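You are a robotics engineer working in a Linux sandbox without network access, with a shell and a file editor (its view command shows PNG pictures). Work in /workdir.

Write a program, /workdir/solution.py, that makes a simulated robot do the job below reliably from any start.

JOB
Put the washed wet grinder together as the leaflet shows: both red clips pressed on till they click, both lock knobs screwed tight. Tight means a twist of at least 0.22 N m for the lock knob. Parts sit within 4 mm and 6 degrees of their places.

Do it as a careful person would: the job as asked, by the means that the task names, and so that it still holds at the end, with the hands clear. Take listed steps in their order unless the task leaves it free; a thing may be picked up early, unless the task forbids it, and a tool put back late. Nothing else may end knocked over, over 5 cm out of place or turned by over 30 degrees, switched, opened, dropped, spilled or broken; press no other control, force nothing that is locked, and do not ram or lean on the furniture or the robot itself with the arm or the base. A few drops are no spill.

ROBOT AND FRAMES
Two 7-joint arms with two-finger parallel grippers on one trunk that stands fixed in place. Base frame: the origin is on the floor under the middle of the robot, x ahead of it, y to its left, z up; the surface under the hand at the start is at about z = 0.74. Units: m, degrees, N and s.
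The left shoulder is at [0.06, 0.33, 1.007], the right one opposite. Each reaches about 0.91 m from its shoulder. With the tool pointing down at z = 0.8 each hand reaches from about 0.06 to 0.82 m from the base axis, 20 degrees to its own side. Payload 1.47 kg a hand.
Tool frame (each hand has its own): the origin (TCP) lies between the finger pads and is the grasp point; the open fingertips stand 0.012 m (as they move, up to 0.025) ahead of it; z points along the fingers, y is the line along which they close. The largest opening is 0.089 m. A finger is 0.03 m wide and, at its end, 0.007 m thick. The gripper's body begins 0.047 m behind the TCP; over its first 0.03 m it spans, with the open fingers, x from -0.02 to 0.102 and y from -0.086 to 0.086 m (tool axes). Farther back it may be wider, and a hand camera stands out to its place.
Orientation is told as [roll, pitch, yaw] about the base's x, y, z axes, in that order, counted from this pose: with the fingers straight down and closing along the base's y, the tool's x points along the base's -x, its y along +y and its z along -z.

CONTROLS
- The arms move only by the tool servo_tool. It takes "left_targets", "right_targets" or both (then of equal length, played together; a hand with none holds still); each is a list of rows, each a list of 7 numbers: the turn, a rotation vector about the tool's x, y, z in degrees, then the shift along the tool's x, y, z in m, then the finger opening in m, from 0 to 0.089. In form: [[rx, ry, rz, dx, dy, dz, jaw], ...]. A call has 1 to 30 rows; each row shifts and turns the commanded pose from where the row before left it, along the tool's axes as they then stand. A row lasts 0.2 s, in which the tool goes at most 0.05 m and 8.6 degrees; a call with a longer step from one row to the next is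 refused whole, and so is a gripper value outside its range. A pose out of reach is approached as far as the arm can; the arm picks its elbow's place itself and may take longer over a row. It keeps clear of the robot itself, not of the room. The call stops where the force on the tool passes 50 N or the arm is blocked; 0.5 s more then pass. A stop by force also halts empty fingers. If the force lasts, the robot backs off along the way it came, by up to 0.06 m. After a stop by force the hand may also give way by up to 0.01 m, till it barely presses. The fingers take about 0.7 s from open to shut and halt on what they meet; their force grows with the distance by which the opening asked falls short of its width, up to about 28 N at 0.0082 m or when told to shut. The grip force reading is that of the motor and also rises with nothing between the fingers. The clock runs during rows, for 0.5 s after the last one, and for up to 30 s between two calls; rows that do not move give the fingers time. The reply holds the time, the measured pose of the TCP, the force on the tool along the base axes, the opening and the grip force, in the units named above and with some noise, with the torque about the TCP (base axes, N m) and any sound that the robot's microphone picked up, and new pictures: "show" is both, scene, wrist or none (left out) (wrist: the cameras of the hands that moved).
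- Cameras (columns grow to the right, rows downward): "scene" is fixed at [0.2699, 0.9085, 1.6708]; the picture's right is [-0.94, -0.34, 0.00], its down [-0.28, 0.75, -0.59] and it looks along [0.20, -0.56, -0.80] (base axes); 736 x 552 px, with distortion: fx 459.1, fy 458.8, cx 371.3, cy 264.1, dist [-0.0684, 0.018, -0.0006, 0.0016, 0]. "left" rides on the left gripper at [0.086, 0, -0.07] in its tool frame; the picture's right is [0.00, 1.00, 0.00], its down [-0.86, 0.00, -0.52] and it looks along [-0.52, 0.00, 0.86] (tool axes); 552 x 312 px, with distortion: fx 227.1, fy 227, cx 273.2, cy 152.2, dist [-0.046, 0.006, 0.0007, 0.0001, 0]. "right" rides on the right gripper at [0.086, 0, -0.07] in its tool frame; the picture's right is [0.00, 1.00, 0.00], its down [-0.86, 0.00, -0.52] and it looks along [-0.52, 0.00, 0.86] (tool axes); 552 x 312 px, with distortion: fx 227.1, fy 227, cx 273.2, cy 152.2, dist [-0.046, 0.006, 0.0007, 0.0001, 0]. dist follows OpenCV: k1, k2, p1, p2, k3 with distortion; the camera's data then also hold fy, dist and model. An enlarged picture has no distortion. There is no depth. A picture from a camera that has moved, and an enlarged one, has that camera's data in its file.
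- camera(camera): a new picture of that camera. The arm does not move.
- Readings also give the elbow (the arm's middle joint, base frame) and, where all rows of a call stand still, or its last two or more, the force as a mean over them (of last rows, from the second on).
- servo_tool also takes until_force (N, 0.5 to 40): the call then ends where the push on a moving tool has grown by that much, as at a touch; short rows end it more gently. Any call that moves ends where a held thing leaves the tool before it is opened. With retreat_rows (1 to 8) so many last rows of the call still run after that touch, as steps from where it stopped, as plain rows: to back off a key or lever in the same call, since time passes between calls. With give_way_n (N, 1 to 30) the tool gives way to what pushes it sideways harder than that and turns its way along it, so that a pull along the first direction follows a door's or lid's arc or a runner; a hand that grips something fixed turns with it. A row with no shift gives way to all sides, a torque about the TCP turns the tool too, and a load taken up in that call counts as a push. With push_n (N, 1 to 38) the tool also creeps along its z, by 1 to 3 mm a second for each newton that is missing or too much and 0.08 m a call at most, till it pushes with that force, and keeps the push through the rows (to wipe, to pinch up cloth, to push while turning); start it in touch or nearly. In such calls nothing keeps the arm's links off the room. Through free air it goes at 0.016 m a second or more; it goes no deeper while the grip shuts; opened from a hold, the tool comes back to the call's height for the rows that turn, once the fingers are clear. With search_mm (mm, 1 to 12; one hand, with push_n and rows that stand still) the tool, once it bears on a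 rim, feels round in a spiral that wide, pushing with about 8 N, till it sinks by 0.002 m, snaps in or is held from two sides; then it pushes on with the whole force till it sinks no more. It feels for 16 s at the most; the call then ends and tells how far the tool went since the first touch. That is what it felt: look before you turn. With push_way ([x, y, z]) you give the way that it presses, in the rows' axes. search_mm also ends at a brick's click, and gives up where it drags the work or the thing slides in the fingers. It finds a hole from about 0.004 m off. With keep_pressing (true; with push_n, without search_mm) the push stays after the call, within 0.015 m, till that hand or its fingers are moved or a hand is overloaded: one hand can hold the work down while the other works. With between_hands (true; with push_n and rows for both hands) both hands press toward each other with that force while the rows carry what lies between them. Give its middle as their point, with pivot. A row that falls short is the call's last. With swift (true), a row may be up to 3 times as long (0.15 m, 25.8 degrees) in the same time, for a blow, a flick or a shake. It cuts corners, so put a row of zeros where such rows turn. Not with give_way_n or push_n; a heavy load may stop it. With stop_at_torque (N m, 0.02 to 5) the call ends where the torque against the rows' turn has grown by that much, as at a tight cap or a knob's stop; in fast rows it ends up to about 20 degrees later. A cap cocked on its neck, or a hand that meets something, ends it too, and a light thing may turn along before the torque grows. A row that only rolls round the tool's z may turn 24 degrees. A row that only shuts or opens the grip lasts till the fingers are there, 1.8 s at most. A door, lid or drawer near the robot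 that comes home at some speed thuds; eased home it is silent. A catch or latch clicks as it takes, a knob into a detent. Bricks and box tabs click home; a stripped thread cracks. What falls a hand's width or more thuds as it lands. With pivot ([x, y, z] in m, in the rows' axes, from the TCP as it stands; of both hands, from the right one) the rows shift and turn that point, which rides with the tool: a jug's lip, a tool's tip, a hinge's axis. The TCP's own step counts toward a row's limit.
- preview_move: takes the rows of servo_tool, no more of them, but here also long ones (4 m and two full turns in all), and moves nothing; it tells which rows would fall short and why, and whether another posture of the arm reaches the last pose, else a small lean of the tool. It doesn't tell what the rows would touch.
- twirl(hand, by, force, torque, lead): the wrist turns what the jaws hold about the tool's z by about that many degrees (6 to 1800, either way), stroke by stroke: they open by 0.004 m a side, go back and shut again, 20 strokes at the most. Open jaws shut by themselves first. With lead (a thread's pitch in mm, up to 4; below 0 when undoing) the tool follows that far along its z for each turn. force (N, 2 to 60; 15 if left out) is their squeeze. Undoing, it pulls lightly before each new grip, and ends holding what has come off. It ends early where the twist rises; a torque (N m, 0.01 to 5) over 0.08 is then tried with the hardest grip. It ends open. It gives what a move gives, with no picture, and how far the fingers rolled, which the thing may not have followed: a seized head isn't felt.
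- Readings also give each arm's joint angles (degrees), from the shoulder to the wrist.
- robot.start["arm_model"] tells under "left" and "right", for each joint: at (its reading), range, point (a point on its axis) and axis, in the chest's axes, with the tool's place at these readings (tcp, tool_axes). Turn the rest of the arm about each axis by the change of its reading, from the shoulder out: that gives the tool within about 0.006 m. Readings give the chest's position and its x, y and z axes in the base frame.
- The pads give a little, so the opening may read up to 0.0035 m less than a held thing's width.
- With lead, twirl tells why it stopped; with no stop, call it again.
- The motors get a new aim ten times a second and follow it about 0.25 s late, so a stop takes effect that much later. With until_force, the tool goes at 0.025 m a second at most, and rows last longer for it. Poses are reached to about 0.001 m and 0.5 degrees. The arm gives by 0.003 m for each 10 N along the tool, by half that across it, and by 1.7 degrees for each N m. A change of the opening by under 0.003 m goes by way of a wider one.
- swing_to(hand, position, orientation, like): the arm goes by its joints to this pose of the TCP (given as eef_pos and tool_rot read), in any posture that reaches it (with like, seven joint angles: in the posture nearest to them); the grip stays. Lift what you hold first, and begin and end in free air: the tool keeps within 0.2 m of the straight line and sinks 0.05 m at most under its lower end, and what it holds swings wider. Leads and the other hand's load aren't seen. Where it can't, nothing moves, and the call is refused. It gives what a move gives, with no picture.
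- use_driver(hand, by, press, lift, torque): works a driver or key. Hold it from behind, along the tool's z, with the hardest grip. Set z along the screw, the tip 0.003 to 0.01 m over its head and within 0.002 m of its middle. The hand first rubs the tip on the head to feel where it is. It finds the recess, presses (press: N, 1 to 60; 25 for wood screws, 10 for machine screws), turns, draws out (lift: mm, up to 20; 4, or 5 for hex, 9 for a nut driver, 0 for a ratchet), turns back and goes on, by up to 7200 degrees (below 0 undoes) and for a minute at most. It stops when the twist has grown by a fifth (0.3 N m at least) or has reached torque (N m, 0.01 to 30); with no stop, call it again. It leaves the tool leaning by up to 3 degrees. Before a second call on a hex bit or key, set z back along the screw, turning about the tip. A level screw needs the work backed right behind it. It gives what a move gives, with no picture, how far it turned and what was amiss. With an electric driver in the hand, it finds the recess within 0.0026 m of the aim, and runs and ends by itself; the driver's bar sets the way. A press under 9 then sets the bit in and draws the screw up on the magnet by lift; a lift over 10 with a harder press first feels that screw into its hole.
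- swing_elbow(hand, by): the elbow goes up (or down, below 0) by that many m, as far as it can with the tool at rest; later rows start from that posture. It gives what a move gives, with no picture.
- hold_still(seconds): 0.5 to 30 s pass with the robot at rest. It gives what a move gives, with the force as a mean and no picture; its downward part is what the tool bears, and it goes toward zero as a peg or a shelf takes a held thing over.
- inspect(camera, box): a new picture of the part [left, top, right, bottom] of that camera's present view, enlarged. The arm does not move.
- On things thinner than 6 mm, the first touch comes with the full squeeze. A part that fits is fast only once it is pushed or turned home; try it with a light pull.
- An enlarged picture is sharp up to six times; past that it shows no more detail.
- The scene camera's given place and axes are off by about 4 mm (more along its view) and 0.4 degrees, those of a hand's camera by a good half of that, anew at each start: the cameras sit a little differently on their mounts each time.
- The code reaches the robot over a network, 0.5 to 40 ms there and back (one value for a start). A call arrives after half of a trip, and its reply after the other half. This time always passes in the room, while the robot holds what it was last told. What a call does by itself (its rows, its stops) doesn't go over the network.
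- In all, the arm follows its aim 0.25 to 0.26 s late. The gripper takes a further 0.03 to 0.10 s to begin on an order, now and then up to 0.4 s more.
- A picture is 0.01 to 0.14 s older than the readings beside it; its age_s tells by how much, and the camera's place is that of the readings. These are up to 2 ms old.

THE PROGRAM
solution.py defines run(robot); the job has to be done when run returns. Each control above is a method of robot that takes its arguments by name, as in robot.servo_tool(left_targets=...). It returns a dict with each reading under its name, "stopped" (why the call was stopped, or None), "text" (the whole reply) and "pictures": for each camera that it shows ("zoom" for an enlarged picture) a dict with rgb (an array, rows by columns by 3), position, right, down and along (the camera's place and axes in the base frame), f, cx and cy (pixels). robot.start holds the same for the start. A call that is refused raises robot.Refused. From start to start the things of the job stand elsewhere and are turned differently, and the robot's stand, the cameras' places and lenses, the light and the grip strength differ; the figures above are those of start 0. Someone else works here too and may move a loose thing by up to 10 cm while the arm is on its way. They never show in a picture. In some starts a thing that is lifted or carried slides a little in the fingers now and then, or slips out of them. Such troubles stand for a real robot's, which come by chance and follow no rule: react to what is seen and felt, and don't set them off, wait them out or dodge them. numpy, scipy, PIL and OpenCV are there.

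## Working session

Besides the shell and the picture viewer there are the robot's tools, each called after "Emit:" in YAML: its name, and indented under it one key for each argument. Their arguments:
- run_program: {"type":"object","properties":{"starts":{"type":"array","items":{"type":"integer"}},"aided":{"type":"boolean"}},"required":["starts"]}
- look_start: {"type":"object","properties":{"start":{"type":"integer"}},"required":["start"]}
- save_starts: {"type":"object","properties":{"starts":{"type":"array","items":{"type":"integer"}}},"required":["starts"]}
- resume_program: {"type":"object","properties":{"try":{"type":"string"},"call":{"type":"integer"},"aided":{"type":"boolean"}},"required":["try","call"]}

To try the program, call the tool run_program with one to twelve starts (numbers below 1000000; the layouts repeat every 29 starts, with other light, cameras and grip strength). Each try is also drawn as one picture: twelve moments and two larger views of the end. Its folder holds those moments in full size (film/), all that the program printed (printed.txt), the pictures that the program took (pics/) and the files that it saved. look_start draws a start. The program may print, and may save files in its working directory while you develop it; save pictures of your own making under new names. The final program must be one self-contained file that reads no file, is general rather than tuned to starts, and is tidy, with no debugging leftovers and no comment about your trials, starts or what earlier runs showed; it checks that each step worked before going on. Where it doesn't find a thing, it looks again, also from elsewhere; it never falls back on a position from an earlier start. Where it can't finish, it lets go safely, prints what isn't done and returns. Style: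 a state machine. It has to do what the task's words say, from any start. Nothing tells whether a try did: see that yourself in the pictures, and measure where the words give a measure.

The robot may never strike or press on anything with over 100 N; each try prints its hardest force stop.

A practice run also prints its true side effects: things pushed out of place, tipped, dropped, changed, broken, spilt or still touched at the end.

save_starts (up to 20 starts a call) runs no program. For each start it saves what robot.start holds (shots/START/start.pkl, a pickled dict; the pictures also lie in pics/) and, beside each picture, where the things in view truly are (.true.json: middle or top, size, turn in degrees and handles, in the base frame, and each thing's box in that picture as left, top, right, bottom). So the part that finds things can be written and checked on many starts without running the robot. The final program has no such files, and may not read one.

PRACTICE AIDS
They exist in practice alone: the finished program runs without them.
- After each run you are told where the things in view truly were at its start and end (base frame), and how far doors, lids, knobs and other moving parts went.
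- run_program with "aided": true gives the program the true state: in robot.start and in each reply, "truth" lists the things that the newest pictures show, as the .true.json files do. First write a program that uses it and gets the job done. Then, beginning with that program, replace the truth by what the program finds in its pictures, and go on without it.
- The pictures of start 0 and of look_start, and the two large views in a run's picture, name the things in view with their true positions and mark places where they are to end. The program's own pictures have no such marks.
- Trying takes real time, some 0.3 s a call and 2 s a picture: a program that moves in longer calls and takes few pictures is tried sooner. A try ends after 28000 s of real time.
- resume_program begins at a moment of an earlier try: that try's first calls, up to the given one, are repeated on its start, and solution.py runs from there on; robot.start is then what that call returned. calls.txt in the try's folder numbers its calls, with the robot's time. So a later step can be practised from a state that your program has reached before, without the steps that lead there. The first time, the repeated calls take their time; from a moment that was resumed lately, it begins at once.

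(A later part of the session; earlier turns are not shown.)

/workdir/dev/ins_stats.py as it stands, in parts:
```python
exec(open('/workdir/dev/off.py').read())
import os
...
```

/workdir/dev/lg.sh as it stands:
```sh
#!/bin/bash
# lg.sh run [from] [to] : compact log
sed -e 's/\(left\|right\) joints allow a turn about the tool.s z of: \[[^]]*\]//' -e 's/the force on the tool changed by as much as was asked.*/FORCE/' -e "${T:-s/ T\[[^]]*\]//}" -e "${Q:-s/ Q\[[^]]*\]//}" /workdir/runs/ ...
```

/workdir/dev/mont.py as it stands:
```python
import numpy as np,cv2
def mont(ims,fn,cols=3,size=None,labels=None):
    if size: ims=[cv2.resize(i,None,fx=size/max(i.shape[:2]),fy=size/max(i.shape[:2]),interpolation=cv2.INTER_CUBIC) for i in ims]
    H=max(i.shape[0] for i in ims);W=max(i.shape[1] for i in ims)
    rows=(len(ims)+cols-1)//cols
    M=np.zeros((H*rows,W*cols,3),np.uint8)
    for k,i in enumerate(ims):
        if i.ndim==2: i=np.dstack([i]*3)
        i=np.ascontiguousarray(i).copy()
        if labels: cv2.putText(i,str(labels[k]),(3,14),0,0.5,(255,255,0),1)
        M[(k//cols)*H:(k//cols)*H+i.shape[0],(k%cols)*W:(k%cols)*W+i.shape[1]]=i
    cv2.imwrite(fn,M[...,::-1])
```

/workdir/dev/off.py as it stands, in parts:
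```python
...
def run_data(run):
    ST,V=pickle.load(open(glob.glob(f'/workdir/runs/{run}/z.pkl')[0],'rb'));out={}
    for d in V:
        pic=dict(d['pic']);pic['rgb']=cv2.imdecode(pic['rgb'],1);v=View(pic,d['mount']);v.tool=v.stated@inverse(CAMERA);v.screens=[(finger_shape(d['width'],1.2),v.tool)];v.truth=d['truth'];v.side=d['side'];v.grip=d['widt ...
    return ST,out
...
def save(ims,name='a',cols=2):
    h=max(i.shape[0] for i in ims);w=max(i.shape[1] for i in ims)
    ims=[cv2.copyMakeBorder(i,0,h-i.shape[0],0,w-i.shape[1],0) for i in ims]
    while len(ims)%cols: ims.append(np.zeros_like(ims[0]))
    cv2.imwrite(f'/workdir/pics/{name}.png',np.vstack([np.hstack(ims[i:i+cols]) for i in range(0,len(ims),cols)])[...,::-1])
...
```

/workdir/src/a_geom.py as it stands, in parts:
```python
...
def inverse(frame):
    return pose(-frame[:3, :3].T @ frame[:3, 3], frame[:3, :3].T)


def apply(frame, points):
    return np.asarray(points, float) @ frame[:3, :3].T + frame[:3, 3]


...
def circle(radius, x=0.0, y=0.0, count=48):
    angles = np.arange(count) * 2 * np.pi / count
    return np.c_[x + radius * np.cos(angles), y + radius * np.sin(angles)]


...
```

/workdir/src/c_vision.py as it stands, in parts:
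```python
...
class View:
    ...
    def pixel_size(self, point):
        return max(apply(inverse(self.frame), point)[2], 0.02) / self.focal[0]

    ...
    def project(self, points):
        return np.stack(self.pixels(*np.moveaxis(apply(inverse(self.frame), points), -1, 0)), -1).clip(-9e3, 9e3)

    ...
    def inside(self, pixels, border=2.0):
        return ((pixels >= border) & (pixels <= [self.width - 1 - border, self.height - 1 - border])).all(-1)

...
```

```bash
cd /workdir; grep -A14 "!! ERROR" runs/034_start11/log.txt | tail -16 | cut -c1-200; grep -A24 "!! ERROR" runs/034_start2/log.txt | grep -A1 "File" | tail -8| cut -c1-200; for r in 1 2 8 11 13; do echo "--- $r"; grep -E "FORCED|SETBACK|SKIP|tell_rest|^== (examine)|force stop|passe" runs/034_start$r/log.txt | grep -v "forced drop" | cut -c1-170 | uniq | head -40; done
```

```text
--
!! ERROR Traceback (most recent call last):
  File "solution.py", line 2654, in inner
    try: return state()
                ~~~~~^^
  File "solution.py", line 2143, in search
    self.eyes.scan(hand, view)
    ~~~~~~~~~~~~~~^^^^^^^^^^^^
  File "solution.py", line 2598, in g
    t0=time.process_time();r=f(self,*a,**k)
                             ~^^^^^^^^^^^^^
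  File "solution.py", line 1849, in scan
    guesses = sorted(guesses + self.sight_on_shelves(view, kind, screens), key=self.trust, reverse=True)
                               ~~~~~~~~~~~~~~~~~~~~~^^^^^^^^^^^^^^^^^^^^^
  File "solution.py", line 1856, in sight_on_shelves
    for guess in sightings(view, kind, top, shelf.kind.radius, screens, kind.rests)
--
  File "solution.py", line 837, in sightings
    for sighting in sight_near(view, kind, place, near, screens, rests)[:1]])
--
  File "solution.py", line 806, in sight_near
    found = sweep_edges({view: covered}, kind.look, frames, grid(half, step).reshape(-1, 3), step)
  File "solution.py", line 678, in sweep_edges
    match.index = match.index[np.linspace(0, len(match.index) - 1, 40).astype(int)]
--- 1
FORCED DROP white bush row 9 [425.2 228.3 256.2]
== examine #29 n216 real 344 cpu 36
 tell_rest 3.5s white bush views 6 0.11 [457.8 228.5 125.3] h164.9 l90.0 z[-1.0 0.3 0.0] up[-1.0 -0.0 0.0] true [378.0 234.0 114.0] h117.0 l0.0 tilt0
== examine #32 n250 real 397 cpu 45
 tell_rest 3.0s white bush views 6 0.86 [378.3 234.5 114.3] h-3.2 l0.0 z[-0.0 -0.0 1.0] up[0.0 0.0 1.0] true [378.0 234.0 114.0] h117.0 l0.0 tilt0
FORCED DROP roller cradle row 9 [384.8 -10.1 380.1]
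FORCED DROP green wiper row 12 [427.9 322.7 294.3]
== examine #124 n637 real 1166 cpu 120
 tell_rest 4.0s green wiper views 2 0.71 [436.2 365.6 -0.0] h88.6 l0.0 z[-0.0 0.0 1.0] up[-0.0 -0.0 1.0] true [435.8 363.6 0.0] h88.0 l0.0 tilt0
!! SETBACK no way was found to grip the green wiper
!! SKIP green wiper
FORCED DROP lock arm row 3 [541.9 -161.3 170.0]
FORCED DROP lock knob row 12 [402.4 -77.9 101.4]
== examine #201 n884 real 2235 cpu 247
 tell_rest 3.7s lock knob views 6 0.57 [468.8 -62.8 22.0] h3.1 l180.0 z[0.0 0.0 -1.0] up[0.0 -0.0 -1.0] true [468.0 -63.0 0.0] h-73.0 l0.0 tilt180
== examine #211 n931 real 2307 cpu 252
 tell_rest 3.4s lock knob views 6 0.56 [418.8 -73.0 15.7] h-171.2 l90.0 z[-1.0 -0.0 0.0] up[-1.0 0.0 0.0] true [408.0 -73.0 -6.0] h-89.0 l0.0 tilt90
== examine #221 n982 real 2402 cpu 258
 tell_rest 3.7s lock knob views 6 0.59 [405.7 -75.0 0.6] h92.3 l0.0 z[-0.0 -0.0 1.0] up[0.0 -0.0 1.0] true [406.0 -75.0 0.0] h-113.0 l0.0 tilt0
--- 2
FORCED DROP white bush row 11 [502.2 178.0 250.1]
== examine #29 n217 real 331 cpu 27
 tell_rest 4.0s white bush views 6 0.10 [501.1 176.2 114.1] h0.9 l0.0 z[-0.0 0.0 1.0] up[0.0 -0.0 1.0] true [451.0 174.0 110.0] h-129.0 l0.0 tilt90
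== examine #32 n246 real 381 cpu 35
 tell_rest 3.7s white bush views 6 0.78 [456.0 168.9 125.1] h-129.3 l90.0 z[-0.8 0.6 -0.0] up[-1.0 0.2 -0.0] true [451.0 174.0 110.0] h-129.0 l0.0 tilt90
!! SETBACK no way was found to grip the white bush
!! SKIP white bush
FORCED DROP roller cradle row 9 [393.9 -14.8 380.7]
!! SETBACK the roller cradle wasn't found
!! SKIP roller cradle
--- 8
FORCED DROP red clip row 13 [593.1 345.0 300.3]
== examine #85 n380 real 567 cpu 38
 tell_rest 3.7s red clip views 6 0.10 [589.1 381.4 133.3] h78.6 l29.0 z[0.5 -0.2 0.9] up[0.1 0.5 0.9] true [516.0 295.0 114.0] h-82.0 l0.0 tilt90
== examine #88 n409 real 626 cpu 45
 tell_rest 6.2s red clip views 6 0.77 [506.3 294.4 127.5] h98.0 l90.0 z[1.0 0.1 -0.0] up[-0.0 1.0 -0.0] true [516.0 295.0 114.0] h-82.0 l0.0 tilt90
!! SETBACK no way was found to grip the red clip
!! SKIP red clip
FORCED DROP green wiper row 2 [462.0 755.7 133.3]
== examine #133 n550 real 1269 cpu 269
 tell_rest 8.7s green wiper views 6 0.73 [431.3 729.2 -0.0] h-136.4 l0.0 z[0.0 0.0 1.0] up[0.0 0.0 1.0] true [432.5 729.2 0.0] h-137.0 l0.0 tilt0
!! SETBACK the green wiper doesn't go on
FORCED DROP green wiper row 6 [646.6 566.1 200.9]
== examine #205 n849 real 2136 cpu 290
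 tell_rest 10.0s green wiper views 6 0.77 [600.3 602.8 11.8] h-109.2 l90.0 z[0.9 -0.3 0.0] up[0.7 -0.7 0.0] true [608.3 592.6 -16.0] h-109.0 l0.0 tilt90
== examine #215 n892 real 2232 cpu 305
 tell_rest 7.1s green wiper views 6 0.71 [405.5 -5.1 11.8] h-134.7 l90.0 z[0.7 -0.7 0.0] up[0.7 -0.7 0.0] true [409.1 -17.0 -16.0] h-135.0 l0.0 tilt90
== examine #225 n940 real 2307 cpu 313
 tell_rest 7.4s green wiper views 6 0.76 [416.1 -16.6 -0.0] h164.6 l0.0 z[0.0 0.0 1.0] up[0.0 0.0 1.0] true [417.9 -16.7 0.0] h165.0 l0.0 tilt0
FORCED DROP drum lid row 10 [655.9 349.8 327.5]
!! SETBACK stopped in row 7 (left hand): the force on the tool changed by as much as was asked; the commanded pose now lies on the row's line, as far along as the tool go
!! SETBACK stopped in row 6 (left hand): the force on the tool changed by as much as was asked; the commanded pose now lies on the row's line, as far along as the tool go
!! SETBACK the fingers missed the drum lid
  1133 t1695 servo l n1  p[558.3 575.7 41.4] F[-0.6 -1.0 1.2] T[1.0 4.0 6.0] w0.0 g23 Q[-13.6 31.4 -13.7 107.7 10.6 42.1 -4.4] stops so far: 1, the hardest at 50 N | stop
!! SETBACK the fingers missed the drum lid
!! SKIP drum lid
--- 11
FORCED DROP white bush row 4 [355.8 117.5 216.7]
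== examine #36 n247 real 374 cpu 43
 tell_rest 1.8s white bush views 5 0.87 [342.7 88.3 -0.0] h6.0 l0.0 z[-0.0 0.0 1.0] up[0.0 -0.0 1.0] true [343.0 88.0 0.0] h36.0 l0.0 tilt180
FORCED DROP roller stone row 12 [576.2 -11.7 290.4]
!! SETBACK the roller stone wasn't found
== examine #73 n655 real 1188 cpu 192
 tell_rest 4.5s roller stone views 3 0.53 [506.9 -19.3 -0.0] h-50.9 l0.0 z[0.0 -0.0 1.0] up[-0.0 -0.0 1.0] true [507.0 -20.0 -11.0] h-51.0 l0.0 tilt44
!! SETBACK the roller stone wasn't found
== examine #105 n1081 real 2140 cpu 369
 tell_rest 0.9s roller stone views 1 0.30 [606.8 245.2 5.9] h0.0 l16.1 z[0.3 0.0 1.0] up[-0.3 -0.0 1.0] true [500.0 280.0 102.0] h-90.0 l0.0 tilt45
!! SETBACK the roller stone wasn't found
!! SKIP roller stone
== examine #115 n1283 real 2539 cpu 459
 tell_rest 3.9s red clip views 6 0.83 [266.5 83.3 -0.0] h121.6 l0.0 z[-0.0 0.0 1.0] up[-0.0 0.0 1.0] true [267.0 83.0 0.0] h-59.0 l0.0 tilt0
FORCED DROP red clip row 6 [379.9 141.2 265.4]
== examine #124 n1335 real 2623 cpu 468
 tell_rest 7.1s red clip views 4 0.88 [364.2 126.0 0.0] h88.4 l0.0 z[-0.0 0.0 1.0] up[-0.0 -0.0 1.0] true [365.0 126.0 0.0] h-91.0 l0.0 tilt0
--- 13
== examine #67 n335 real 499 cpu 35
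 tell_rest 2.8s roller stone views 6 0.57 [609.6 -346.4 -0.0] h-152.9 l0.0 z[0.0 0.0 1.0] up[0.0 -0.0 1.0] true [610.0 -347.0 0.0] h-153.0 l0.0 tilt0
FORCED DROP red clip row 3 [447.6 171.7 202.0]
== examine #94 n504 real 854 cpu 71
 tell_rest 3.7s red clip views 6 0.49 [305.5 -122.8 -0.0] h-93.0 l0.0 z[0.0 0.0 1.0] up[0.0 0.0 1.0] true [437.0 89.0 0.0] h146.0 l0.0 tilt0
== examine #97 n535 real 926 cpu 79
 tell_rest 6.7s red clip views 6 0.42 [530.4 357.1 92.4] h-16.1 l90.0 z[0.6 -0.8 0.0] up[-1.0 0.0 0.0] true [431.0 158.0 26.0] h17.0 l0.0 tilt0
!! SETBACK no way was found to grip the red clip
!! SKIP red clip
FORCED DROP red clip row 5 [463.9 113.1 268.8]
!! SETBACK the red clip wasn't found
== examine #126 n765 real 1919 cpu 330
 tell_rest 3.7s red clip views 6 0.52 [305.6 -124.8 -0.0] h85.7 l0.0 z[-0.0 0.0 1.0] up[-0.0 -0.0 1.0] true [335.0 37.0 3.0] h-35.0 l0.0 tilt21
== examine #129 n851 real 2156 cpu 361
 tell_rest 4.0s red clip views 6 0.45 [302.9 -163.7 0.0] h92.5 l0.0 z[-0.0 0.0 1.0] up[-0.0 -0.0 1.0] true [335.0 37.0 3.0] h-35.0 l0.0 tilt21
== examine #132 n942 real 2367 cpu 389
 tell_rest 3.6s red clip views 6 0.41 [315.9 82.5 -0.0] h-0.4 l0.0 z[-0.0 0.0 1.0] up[0.0 -0.0 1.0] true [335.0 37.0 3.0] h-35.0 l0.0 tilt21
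!! SETBACK stopped in row 10 (right hand): the arm was blocked (forearm on something outside); the commanded pose is now the measured one
!! SETBACK stopped in row 6 (right hand): the arm was blocked (forearm on something outside); the commanded pose is now the measured one
```

```bash
cd /workdir; sed -n 108,175p src/c_vision.py; sed -n 200,390p src/c_vision.py
```

```text
def lookup(image, pixels, border=cv2.BORDER_REPLICATE):
    return cv2.remap(image, pixels.astype(np.float32), None, cv2.INTER_LINEAR, borderMode=border)


class Match:
    """The visible edges of a placed shape in one view."""

    def __init__(self, view, shape, frame, screens=(), whole=False):
        self.view, self.shape = view, shape
        self.index = index = shape.seen_edges(apply(inverse(frame), view.eye))
        if not whole:
            points = apply(frame, shape.point[index])
            keep = view.inside(view.project(points), 4)
            self.index = index[keep][~view.screened(points[keep], screens)]
        self.share = len(self.index) / max(len(index), 1)
        self.move(frame)

    def move(self, frame):
        self.points = apply(frame, self.shape.point[self.index])
        self.pixels = self.view.project(self.points)
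        ahead = self.points + 0.2 * MM * self.shape.tangent[self.index] @ frame[:3, :3].T
        along = unit(self.view.project(ahead) - self.pixels)
        self.normals = np.c_[-along[:, 1], along[:, 0]]
        self.grain = self.view.pixel_size(self.points.mean(0) if len(self.index) else frame[:3, 3])

    def equations(self, reach):
        """For each sample: the offset to the picture's edge, its weight, and how it follows a shift of the point."""
        reach = max(1.2, reach / self.grain)
        offset, strength = self.view.edge_offsets(self.pixels, self.normals, self.shape.contrast[self.index], reach)
        weight = np.clip((strength - 0.6) / 2.0, 0, 1) / (1 + (offset / (0.7 * reach)) ** 2) ** 2
        gradient = np.stack([((self.view.project(self.points + step) - self.pixels) * self.normals).sum(1)
                             for step in np.eye(3) * 1e-5], 1) / 1e-5
        return offset, weight / (0.7 ** 2 + (0.35 * MM / self.grain) ** 2), gradient

    def likeness(self, field, columns, rows):
        """How well the picture's edges run like the shape's, for each row of places of the samples."""
        x, y = self.normals.T
        seen = cv2.remap(field, columns.astype(np.float32, copy=False), rows.astype(np.float32, copy=False),
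                         cv2.INTER_LINEAR)
        return seen.reshape(len(seen), -1) @ np.float32([x * x - y * y, 2 * x * y]).T.ravel() / len(x)

    def quality(self, blur=0.5 * MM):
        if len(self.index) < 8:
            return 0.0
        return float(self.likeness(self.view.edge_field(blur / self.grain), *self.pixels.T[:, None])[0])


def agreement(kind, frame, views, screens):
    """How well the views bear out that a part stands at this pose, from 0 to 1."""
    matches = [Match(view, kind.look, frame, screens) for view in views]
    return float(np.median([match.quality() for match in matches if len(match.index) >= 8] or [0.0]))


def evidence(kind, frame, views, screens, blur=0.5 * MM):
    """Like agreement, but a pose that accounts for more edges counts for more."""
    matches = [Match(view, kind.look, frame, screens) for view in views]
    return sum(len(match.index) * (match.quality(blur) - 0.25) for match in matches)


def spread(x, y, z, about_x, about_y, about_z):
    """How unsure a pose is: mm along and degrees about three axes."""
    return np.r_[np.array([x, y, z]) * MM, np.radians([about_x, about_y, about_z])] + 1e-7


def fit(shape, start, views, unsure, reach, screens=(), about=None, mount_unsure=None):
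    """Move a shape from `start` till its edges lie on the pictures'; `unsure` is told in the frame `about`.
    """Level offsets within a square."""
    line = np.arange(-math.ceil(half / step), math.ceil(half / step) + 1) * step
    return np.stack(np.meshgrid(line, line, [0.0], indexing="ij"), -1)[:, :, 0]


def sweep_edges(masks, shape, frames, offsets, step, whole=True):
    """For each frame, the offset at which the shape's edges agree best with the pictures: (score, frame), best first.

    `masks` holds the views, each with the pixels to leave out."""
    scores = np.zeros((len(frames), len(offsets)))
    for view, covered in masks.items():
        field = view.edge_field(step / view.pixel_size(frames[0][:3, 3])) * (1 - covered)[..., None]
        shifts = np.ascontiguousarray((offsets @ view.frame[:3, :3]).T[..., None], np.float32)
        for frame, row in zip(frames, scores):
            match = Match(view, shape, frame, whole=whole)
            match.index = match.index[np.linspace(0, len(match.index) - 1, 40).astype(int)]
            match.move(frame)
            local = np.ascontiguousarray(apply(inverse(view.frame), match.points).T[:, None], np.float32)
            row += match.likeness(field, *view.pixels(*(local + shifts))) / len(masks)
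    found = [(float(row.max()), shift(*offsets[row.argmax()]) @ frame) for frame, row in zip(frames, scores)]
    return sorted(found, key=lambda item: -item[0])


def fit_coarsely(shape, frame, views, unsure):
    """Shift the shape and the camera's mount so that they account for where each view shows the shape."""
    rows, seen = [], []
    for view in views:
        found = sweep_edges({view: view.silhouette(view.screens)}, shape, [frame], grid(0.021, 1.5 * MM).reshape(-1, 3),
                            1.5 * MM, whole=False)[0][1]
        ray = view.frame[:3, 2]
        rows.append((np.eye(3) - np.outer(ray, UP) / ray[2])[:2] @ np.c_[np.eye(3)[:, :2], -view.frame[:3, :2]])
        seen.append(found[:2, 3] - frame[:2, 3])
    rows, seen = np.concatenate(rows), np.concatenate(seen)
    weight = np.ones(len(seen))
    for _ in range(8):
        prior = np.diag((MM / np.r_[unsure[:2], 4 * MM, 4 * MM]) ** 2)
        state = np.linalg.solve(rows.T @ (rows * weight[:, None]) + prior, rows.T @ (weight * seen))
        weight = 1 / (1 + ((rows @ state - seen) / (1.5 * MM)) ** 2)
    views[0].mount[:] = views[0].mount @ shift(*state[2:])
    return shift(*state[:2]) @ frame


def tints(colours):
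    logs = np.log(np.asarray(colours, np.float32) + 8)
    return np.stack([logs.mean(-1), logs[..., 0] - logs[..., 1], logs[..., 2] - logs[..., 1]], -1)


def tint_at(kind, foot, screens):
    """A part's colour against what it rests on at that point."""
    under = [shape for shape, frame in screens if shape.holds(apply(inverse(frame), [foot - 4 * MM * UP]))[0]]
    return kind.tint - next((other.tint for other in LARGE if other.bulk in under), 0.0)


def tint_misfit(view, kind, frame, screens):
    """How far the colour within the part's outline is from its own, in units of the usual scatter."""
    foot = Thing(kind, frame).foot
    covered = view.silhouette(screens + view.screens, foot[2])
    outline = view.silhouette([(kind.bulk if kind in (DRUM, LID) else kind.look, frame)])
    width = max(1, round(2 * MM / view.pixel_size(frame[:3, 3])))
    inner, near, far = (change(outline, np.ones((2 * steps * width + 1,) * 2, np.uint8))
                        for change, steps in ((cv2.erode, 1), (cv2.dilate, 2), (cv2.dilate, 9)))
    inner, around = inner > covered, (far > near) > covered
    if inner.sum() < 3 or around.sum() < 3:
        return 9.0
    seen = tints(np.percentile(view.rgb[inner], 75 if kind is BUSH else 50, 0)) - tints(np.median(view.rgb[around], 0))
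    colourful = np.linalg.norm(kind.tint[1:])
    return float(np.linalg.norm((seen - tint_at(kind, foot, screens)) / [0.25, *[0.06 + 0.25 * colourful] * 2]))


def blobs(view, kind, tint, centre, half, covered):
    """Places near the centre, at its height, where a patch of the part's size stands out by that tint."""
    places = centre + grid(half, 2.5 * MM)
    pixels = view.project(places)
    free = lookup(1 - covered, pixels, cv2.BORDER_CONSTANT).astype(np.float32)
    free *= places[..., 0] > NEAREST
    colours = lookup(view.image(0.7), pixels)
    colours = tints(cv2.dilate(colours, np.ones((3, 3))) if tint[0] > 0 else colours) * free[..., None]
    size = min(kind.radius, 0.05) / (2.5 * MM)
    weight = cv2.GaussianBlur(free, (0, 0), 0.4 * size)
    colours = cv2.GaussianBlur(colours, (0, 0), 0.4 * size) / (weight[..., None] + 1e-3) * np.float32([1, 3, 3])
    way, full, merits = unit(tint * [1, 3, 3]), np.linalg.norm(tint * [1, 3, 3]), []
    for step in np.round(circle(1.5 * size * (1.5 if kind is CRADLE else 1), count=8)).astype(int):
        contrast = colours - np.roll(colours, step, (0, 1))
        along = contrast @ way
        merit = along - 0.6 * np.linalg.norm(contrast - along[..., None] * way, axis=2)
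        merits.append(np.where(np.roll(weight, step, (0, 1)) > 0.3, merit, 0.3 * full))
    merit = np.sort(merits, 0)[1:4].mean(0) * (free > 0.5)
    peaks = (merit == cv2.dilate(merit, np.ones((2 * int(size) + 1,) * 2))) & (merit > 0.12 * full)
    return places[peaks][np.argsort(-merit[peaks])[:kind.count + 4]]


def outlines(view, kind, centre, half, covered, count):
    """Places near the centre where the picture's edges run like those of an upright round part."""
    tile, step = 0.05, 2 * MM
    places = centre + grid(half, 2 * tile).reshape(-1, 3)
    found = [sweep_edges({view: covered}, kind.look, [shift(*place)], grid(tile, step).reshape(-1, 3), step)[0]
             for place in places[view.inside(view.project(places), -25) & (places[:, 0] > NEAREST - tile)]]
    return [frame[:3, 3] for score, frame in sorted(found, key=lambda item: -item[0])[:count] if score > 0.25]


class Sighting:
    """A guess at a part's pose, fitted to a view and marked by how well the view bears it out."""

    def __init__(self, view, kind, frame, reach, screens):
        self.view, self.kind = view, kind
        pivot = pose(apply(frame, kind.middle))
        self.frame = fit(kind.look, frame, [view], spread(8, 8, 0, 0, 0, 10), reach, screens, pivot)
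        self.line = apply(inverse(view.frame) @ self.frame, kind.middle)
        match = Match(view, kind.look, self.frame, screens)
        self.share, self.quality = match.share, match.quality()
        self.misfit = tint_misfit(view, kind, self.frame, screens)
        off_colour = np.clip(0.1 * (self.misfit - 1.5), 0.0, 0.2 if kind in LARGE else 1.0)
        self.score = self.quality - off_colour - 0.5 * max(0.0, 0.8 - self.share)


def turned(kind, place, angles, rest=UPRIGHT[0]):
    """Poses of a part with its middle over the place, which is on the surface that it rests on."""
    middle = apply(rest, kind.middle) * [1, 1, 0]
    return [shift(*place) @ turn("z", angle) @ shift(*-middle) @ rest for angle in angles]


def reversed_about(frame, point):
    """The pose turned half round the upright through one of its points."""
    pivot = pose(apply(frame, point))
    return pivot @ turn("z", 180) @ inverse(pivot) @ frame


def distinct(found, count):
    """The best of the (score, frame) pairs that are turned well apart."""
    kept = []
    for score, frame in found:
        if score > max(0.12, 0.6 * found[0][0]) and all(angle_between(frame, other) > 25 for other in kept):
            kept.append(frame)
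    return kept[:count]


def sight_near(view, kind, place, half, screens, rests=UPRIGHT):
    """The likeliest poses of a part that rests within `half` of the place."""
    covered = view.silhouette(screens + view.screens, place[2])
    step = max(2 * MM, kind.radius / 20, half / 8)
    angles = np.arange(0, kind.period or 1, 1.3 * math.degrees(step / kind.radius))
    frames = [frame for rest in rests
              for frame in turned(kind, place, angles if rest[2, 2] ** 2 > 0.9 else np.arange(0, 360, 10), rest)]
    found = sweep_edges({view: covered}, kind.look, frames, grid(half, step).reshape(-1, 3), step)
    return best_first([Sighting(view, kind, frame, step, screens) for frame in distinct(found, 2 + len(rests))])


def perches(views, kind, starts, screens):
    """The likeliest pose, near those given, of a part that may be propped up; and the same with each other side up."""
    def refined(frame):
        return fit(kind.look, frame, views, spread(3, 3, 3, 6, 6, 10), step, screens, pose(apply(frame, kind.middle)))

    step = max(3 * MM, kind.radius / 25)
    offsets = np.array(list(itertools.product(np.arange(-9, 10) * step, repeat=3)))
    tilts = np.radians(np.r_[[[0, 0]], circle(12, count=6), circle(24, count=12)])
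    frames = [pose(apply(start, kind.middle), rotation([*tilt, 0]) @ (turn("z", angle) @ start)[:3, :3]) @ shift(*-kind.middle)
              for start, tilt, angle in itertools.product(starts, tilts, (-15, 0, 15) if kind.period else [0])]
    found = sweep_edges({view: view.silhouette(view.screens) for view in views}, kind.look, frames, offsets, step)
    best = max((refined(frame) for _, frame in found[:5]), key=lambda frame: evidence(kind, frame, views, screens))
    return [refined(best @ shift(*kind.middle) @ turn("y", tilt) @ turn("z", twist) @ shift(*-kind.middle))
            for tilt in range(0, 360 if len(kind.rests) > 1 else 1, 90) for twist in range(0, 90 if kind is COUPLER else 1, 30)]


def sightings(view, kind, centre, half, screens, rests=UPRIGHT):
    """The likeliest poses of parts of a kind that rest within `half` of the centre, at the centre's height."""
    covered = view.silhouette(screens + view.screens, centre[2])
    if kind in SMALL:
        height = UP * min(kind.middle[2], 0.02)
        places = list(blobs(view, kind, tint_at(kind, centre, screens), centre + height, half, covered) - height)
        if not kind.period:
            places += [place for place in outlines(view, kind, centre, half, covered, kind.count + 2)
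                       if all(np.linalg.norm(place - other) > 0.006 for other in places)]
        near = max(0.008 if len(rests) == 1 else 0.016, 0.4 * kind.radius)
        return best_first([sighting for place in places
                           for sighting in sight_near(view, kind, place, near, screens, rests)[:1]])
    step = 10 * MM
    offsets = grid(half, step).reshape(-1, 3)
    offsets = offsets[view.inside(view.project(centre + offsets), -20) & (centre[0] + offsets[:, 0] > NEAREST)]
    if not len(offsets):
        return []
    angles = np.arange(-130, -50, 4) if kind is LEAFLET else np.arange(0, kind.period or 1, 15 if kind is BASE else 8)
    found = []
    for frame in distinct(sweep_edges({view: covered}, kind.look, turned(kind, centre, angles), offsets, step), 2):
        frames = [frame @ turn("z", angle) for angle in (np.arange(-12, 13, 2) if kind.period else [0])]
        frame = sweep_edges({view: covered}, kind.look, frames, grid(0.02, 4 * MM).reshape(-1, 3), 4 * MM)[0][1]
        found.append(Sighting(view, kind, frame, 4 * MM, screens))
    return best_first(found)


def best_first(found):
    return sorted(found, key=lambda sighting: -sighting.score)
```

```bash
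cd /workdir; export OMP_NUM_THREADS=1 OPENBLAS_NUM_THREADS=1; cat > /tmp/v.py <<'E'
exec(open('/workdir/dev/off.py').read())
ims=[]
ST,V=run_data('034_start11');P=np.array([0.694,0.068,0.768])
ns=[n for n in V if 370<n<650 and V[n].inside(V[n].project(P),25) and apply(inverse(V[n].frame),P)[2]>0];print(ns)
ns=sorted(ns,key=lambda n:V[n].pixel_size(P))
for n in ns[:1]+ns[2:3]+ns[-4:-3]:
    im=V[n].rgb.copy();cv2.circle(im,tuple(V[n].project(P).astype(int).tolist()),3,(255,0,0),-1);cv2.putText(im,str(n),(5,20),0,.6,(255,255,0));ims.append(im)
ST,V=run_data('034_start8');L=ST['list']
ns=[S['n'] for S in L if S['state']=='take' and S['move']['kind']=='drum lid'];print(ns,[ (i,S['n']) for i,S in enumerate(L) if S['state']=='search'][-6:])
k=[S['n'] for S in L if S['state']=='search' and S['n']>ns[0]][0]
for n in [min(n for n in V if n>k),ns[1]-3,ns[4]-3]:
    n=min(m for m in V if m>=n);im=V[n].rgb.copy();cv2.putText(im,str(n),(5,20),0,.6,(255,255,0));ims.append(im)
save(ims)
E
python /tmp/v.py; n=$(grep -n "FORCED DROP drum lid" runs/034_start8/log.txt | cut -d: -f1); W=170 dev/lg.sh 034_start8 $n | grep -E "lid|take|g2[0-9]|FORCE|50 N" | grep -v "^    " | head -60
```

```text
[374, 379, 385, 389, 394, 453, 462, 466, 473, 481, 494, 500, 512, 517, 522, 548, 569, 578, 584, 589, 593, 603, 609, 613]
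[1041, 1066, 1088, 1109, 1131, 1149] [(203, 843), (250, 1052), (255, 1071), (262, 1093), (269, 1115), (276, 1137)]
FORCED DROP drum lid row 10 [655.9 349.8 327.5]
  1048 t1590 servo l n1  p[655.9 350.5 326.7] F[-0.8 0.3 -0.2] w0.1 g22 
  1049 t1591 servo l n3  p[655.9 350.5 326.7] F[0.2 0.0 -0.1] w0.1 g23 
 sight_closely 0.1s drum lid 0.41 q0.52 m1.7 s0.63 [544.6 554.2 -0.0] h-0.7 l0.0 true [543.0 557.0 0.0] h96.0 l0.0 tilt180
 PLAN 0s drum lid left cost 1.3 pitch 0  from [544.6 554.2 -0.0] h-0.7 l0.0 to [598.6 281.8 189.5] h-0.0 l0.1
 sight_closely 0.0s drum lid 0.56 q0.56 m0.5 s0.93 [543.5 554.2 -0.0] h-2.8 l0.0 true [543.0 557.0 0.0] h96.0 l0.0 tilt180
 sight_closely 0.1s drum lid 0.47 q0.47 m0.7 s0.89 [544.0 552.7 -0.0] h6.2 l0.0 true [543.0 557.0 0.0] h96.0 l0.0 tilt180
== take #253 n1066 real 2580 cpu 324
  1067 t1614 servo l n7 {'until_force': 7} p[544.8 551.2 38.7] F[-0.3 0.7 0.9] w56.7 g0 stopped in row 7 (left hand): FORCE
!! SETBACK stopped in row 7 (left hand): FORCE
 sight_closely 0.1s drum lid 0.65 q0.65 m0.5 s1.00 [539.9 553.9 -0.0] h0.7 l0.0 true [543.0 557.0 0.0] h96.0 l0.0 tilt180
 PLAN 1s drum lid left cost 2.3 pitch 0  from [539.9 553.9 -0.0] h-0.7 l0.0 to [598.6 281.8 189.5] h-15.0 l0.1
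 sight_closely 0.1s drum lid 0.70 q0.70 m0.5 s0.90 [540.2 561.0 -0.0] h-3.4 l0.0 true [543.0 557.0 0.0] h96.0 l0.0 tilt180
 PLAN 1s drum lid left cost 2.3 pitch 0  from [540.2 561.0 -0.0] h-0.7 l0.0 to [598.6 281.8 189.5] h-15.0 l0.1
 sight_closely 0.1s drum lid 0.68 q0.68 m0.5 s0.93 [540.5 561.1 -0.0] h-0.6 l0.0 true [543.0 557.0 0.0] h96.0 l0.0 tilt180
 sight_closely 0.1s drum lid 0.56 q0.56 m0.6 s0.88 [539.5 562.6 -0.0] h-1.9 l0.0 true [543.0 557.0 0.0] h96.0 l0.0 tilt180
== take #260 n1088 real 2611 cpu 326
  1089 t1642 servo l n6 {'until_force': 7} p[539.4 563.1 38.6] F[-1.0 -0.1 -0.3] w56.9 g0 stopped in row 6 (left hand): FORCE
!! SETBACK stopped in row 6 (left hand): FORCE
 sight_closely 0.1s drum lid 0.65 q0.65 m0.7 s1.00 [539.9 561.7 -0.0] h-0.4 l0.0 true [543.0 557.0 0.0] h96.0 l0.0 tilt180
 PLAN 1s drum lid left cost 3.4 pitch 0  from [539.9 561.7 -0.0] h-0.7 l0.0 to [598.6 281.8 189.5] h-45.0 l0.1
 sight_closely 0.1s drum lid 0.66 q0.66 m0.4 s0.89 [545.2 556.1 -0.0] h-1.7 l0.0 true [543.0 557.0 0.0] h96.0 l0.0 tilt180
 PLAN 1s drum lid left cost 3.4 pitch 0  from [545.2 556.1 -0.0] h-0.7 l0.0 to [598.6 281.8 189.5] h-45.0 l0.1
 sight_closely 0.1s drum lid 0.63 q0.63 m0.3 s0.92 [545.7 555.8 -0.0] h0.2 l0.0 true [543.0 557.0 0.0] h96.0 l0.0 tilt180
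 sight_closely 0.1s drum lid 0.51 q0.51 m0.7 s0.88 [547.0 555.2 -0.0] h2.0 l0.0 true [543.0 557.0 0.0] h96.0 l0.0 tilt180
== take #267 n1109 real 2640 cpu 328
  1111 t1669 servo l n1  p[549.1 555.2 41.5] F[0.8 -2.1 8.3] w0.1 g22 
!! SETBACK the fingers missed the drum lid
  1112 t1670 servo l n3  p[549.1 555.2 41.5] F[0.0 -0.5 8.1] w0.1 g22 
 sight_closely 0.1s drum lid 0.39 q0.39 m1.2 s1.00 [551.8 571.9 -0.0] h-0.0 l0.0 true [553.0 572.0 0.0] h96.0 l0.0 tilt180
 sight_closely 0.1s drum lid 0.55 q0.55 m1.1 s1.00 [553.7 567.3 -0.0] h-1.0 l0.0 true [553.0 572.0 0.0] h96.0 l0.0 tilt180
 PLAN 1s drum lid left cost 4.4 pitch 0  from [553.7 567.3 -0.0] h-1.0 l0.0 to [598.6 281.8 189.5] h75.0 l0.1
 sight_closely 0.1s drum lid 0.68 q0.68 m0.4 s0.90 [555.2 573.6 -0.0] h-7.3 l0.0 true [553.0 572.0 0.0] h96.0 l0.0 tilt180
 PLAN 1s drum lid left cost 4.4 pitch 0  from [555.2 573.6 -0.0] h-1.0 l0.0 to [598.6 281.8 189.5] h75.0 l0.1
 sight_closely 0.1s drum lid 0.69 q0.69 m0.4 s0.90 [555.1 573.5 -0.0] h-7.2 l0.0 true [553.0 572.0 0.0] h96.0 l0.0 tilt180
 sight_closely 0.1s drum lid 0.56 q0.56 m0.5 s0.88 [556.9 574.5 -0.0] h0.5 l0.0 true [553.0 572.0 0.0] h96.0 l0.0 tilt180
== take #274 n1131 real 2670 cpu 331
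  1133 t1695 servo l n1  p[558.3 575.7 41.4] F[-0.6 -1.0 1.2] w0.0 g23 stops so far: 1, the hardest at 50 N | stopped in row 1 (left hand): the force on the tool passed i
!! SETBACK the fingers missed the drum lid
  1134 t1696 servo l n3  p[558.5 576.0 41.4] F[-0.9 0.1 0.6] w0.0 g22 stops so far: 1, the hardest at 50 N | stopped in row 3 (left hand): the held thing left the tool; t
  1135 t1697 servo l n1  p[558.5 576.0 41.3] F[-0.4 0.2 0.1] w47.0 g0 stops so far: 1, the hardest at 50 N
  1136 t1698 servo l n5 {'until_force': 10} p[559.5 576.6 63.6] F[-0.3 0.2 0.0] w47.0 g0 stops so far: 1, the hardest at 50 N
  1137 t1700 servo l n4  p[557.7 576.0 93.1] F[0.8 -0.1 -0.3] w47.0 g0 stops so far: 1, the hardest at 50 N
  1138 t1701 servo l n6  p[523.6 558.8 275.1] F[-0.6 0.8 -0.8] w47.0 g0 stops so far: 1, the hardest at 50 N
  1139 t1702 servo l n1  p[523.8 559.0 275.0] F[-0.3 -0.2 -1.2] w47.0 g0 stops so far: 1, the hardest at 50 N
  1140 t1703 servo l n1  p[523.8 559.0 275.0] F[-0.4 0.0 -0.1] w88.6 g0 stops so far: 1, the hardest at 50 N
 sight_closely 0.1s drum lid 0.69 q0.69 m0.4 s1.00 [551.5 572.6 -0.0] h-1.0 l0.0 true [552.0 572.0 0.0] h97.0 l0.0 tilt180
 PLAN 1s drum lid left cost 5.7 pitch 0  from [551.5 572.6 -0.0] h-1.0 l0.0 to [598.6 281.8 189.5] h-60.0 l0.1
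  1143 t1706 servo l n1  p[523.5 559.1 275.1] F[-0.5 0.6 -0.5] w56.7 g0 stops so far: 1, the hardest at 50 N
  1144 t1710 servo l n19  p[551.7 572.7 120.3] F[-0.4 0.2 -0.7] w56.7 g0 stops so far: 1, the hardest at 50 N
  1145 t1711 servo l n1  p[551.8 572.6 120.5] F[-0.2 -0.2 0.1] w56.7 g0 stops so far: 1, the hardest at 50 N
 sight_closely 0.1s drum lid 0.56 q0.56 m0.5 s0.91 [549.6 573.3 -0.0] h-4.9 l0.0 true [552.0 572.0 0.0] h97.0 l0.0 tilt180
  1147 t1714 servo l n12 {'until_force': 7} p[550.6 574.2 61.0] F[-0.2 -0.4 0.1] w56.7 g0 stops so far: 1, the hardest at 50 N
  1148 t1714 servo l n1  p[550.4 574.2 60.9] F[0.1 0.7 -0.6] w56.7 g0 stops so far: 1, the hardest at 50 N
 sight_closely 0.1s drum lid 0.56 q0.56 m0.6 s0.87 [546.3 574.0 -0.0] h2.3 l0.0 true [552.0 572.0 0.0] h97.0 l0.0 tilt180
== take #279 n1149 real 2698 cpu 332
  1150 t1716 servo l n7 {'until_force': 7} p[547.3 575.2 38.4] F[1.3 0.9 2.9] w57.2 g0 stops so far: 1, the hardest at 50 N
  1151 t1718 servo l n1  p[547.3 575.6 41.1] F[-1.3 -1.1 9.4] w0.0 g22 stops so far: 1, the hardest at 50 N
!! SETBACK the fingers missed the drum lid
  1152 t1720 servo l n1  p[547.2 575.7 41.0] F[0.0 -0.4 0.5] w46.6 g0 stops so far: 1, the hardest at 50 N
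```

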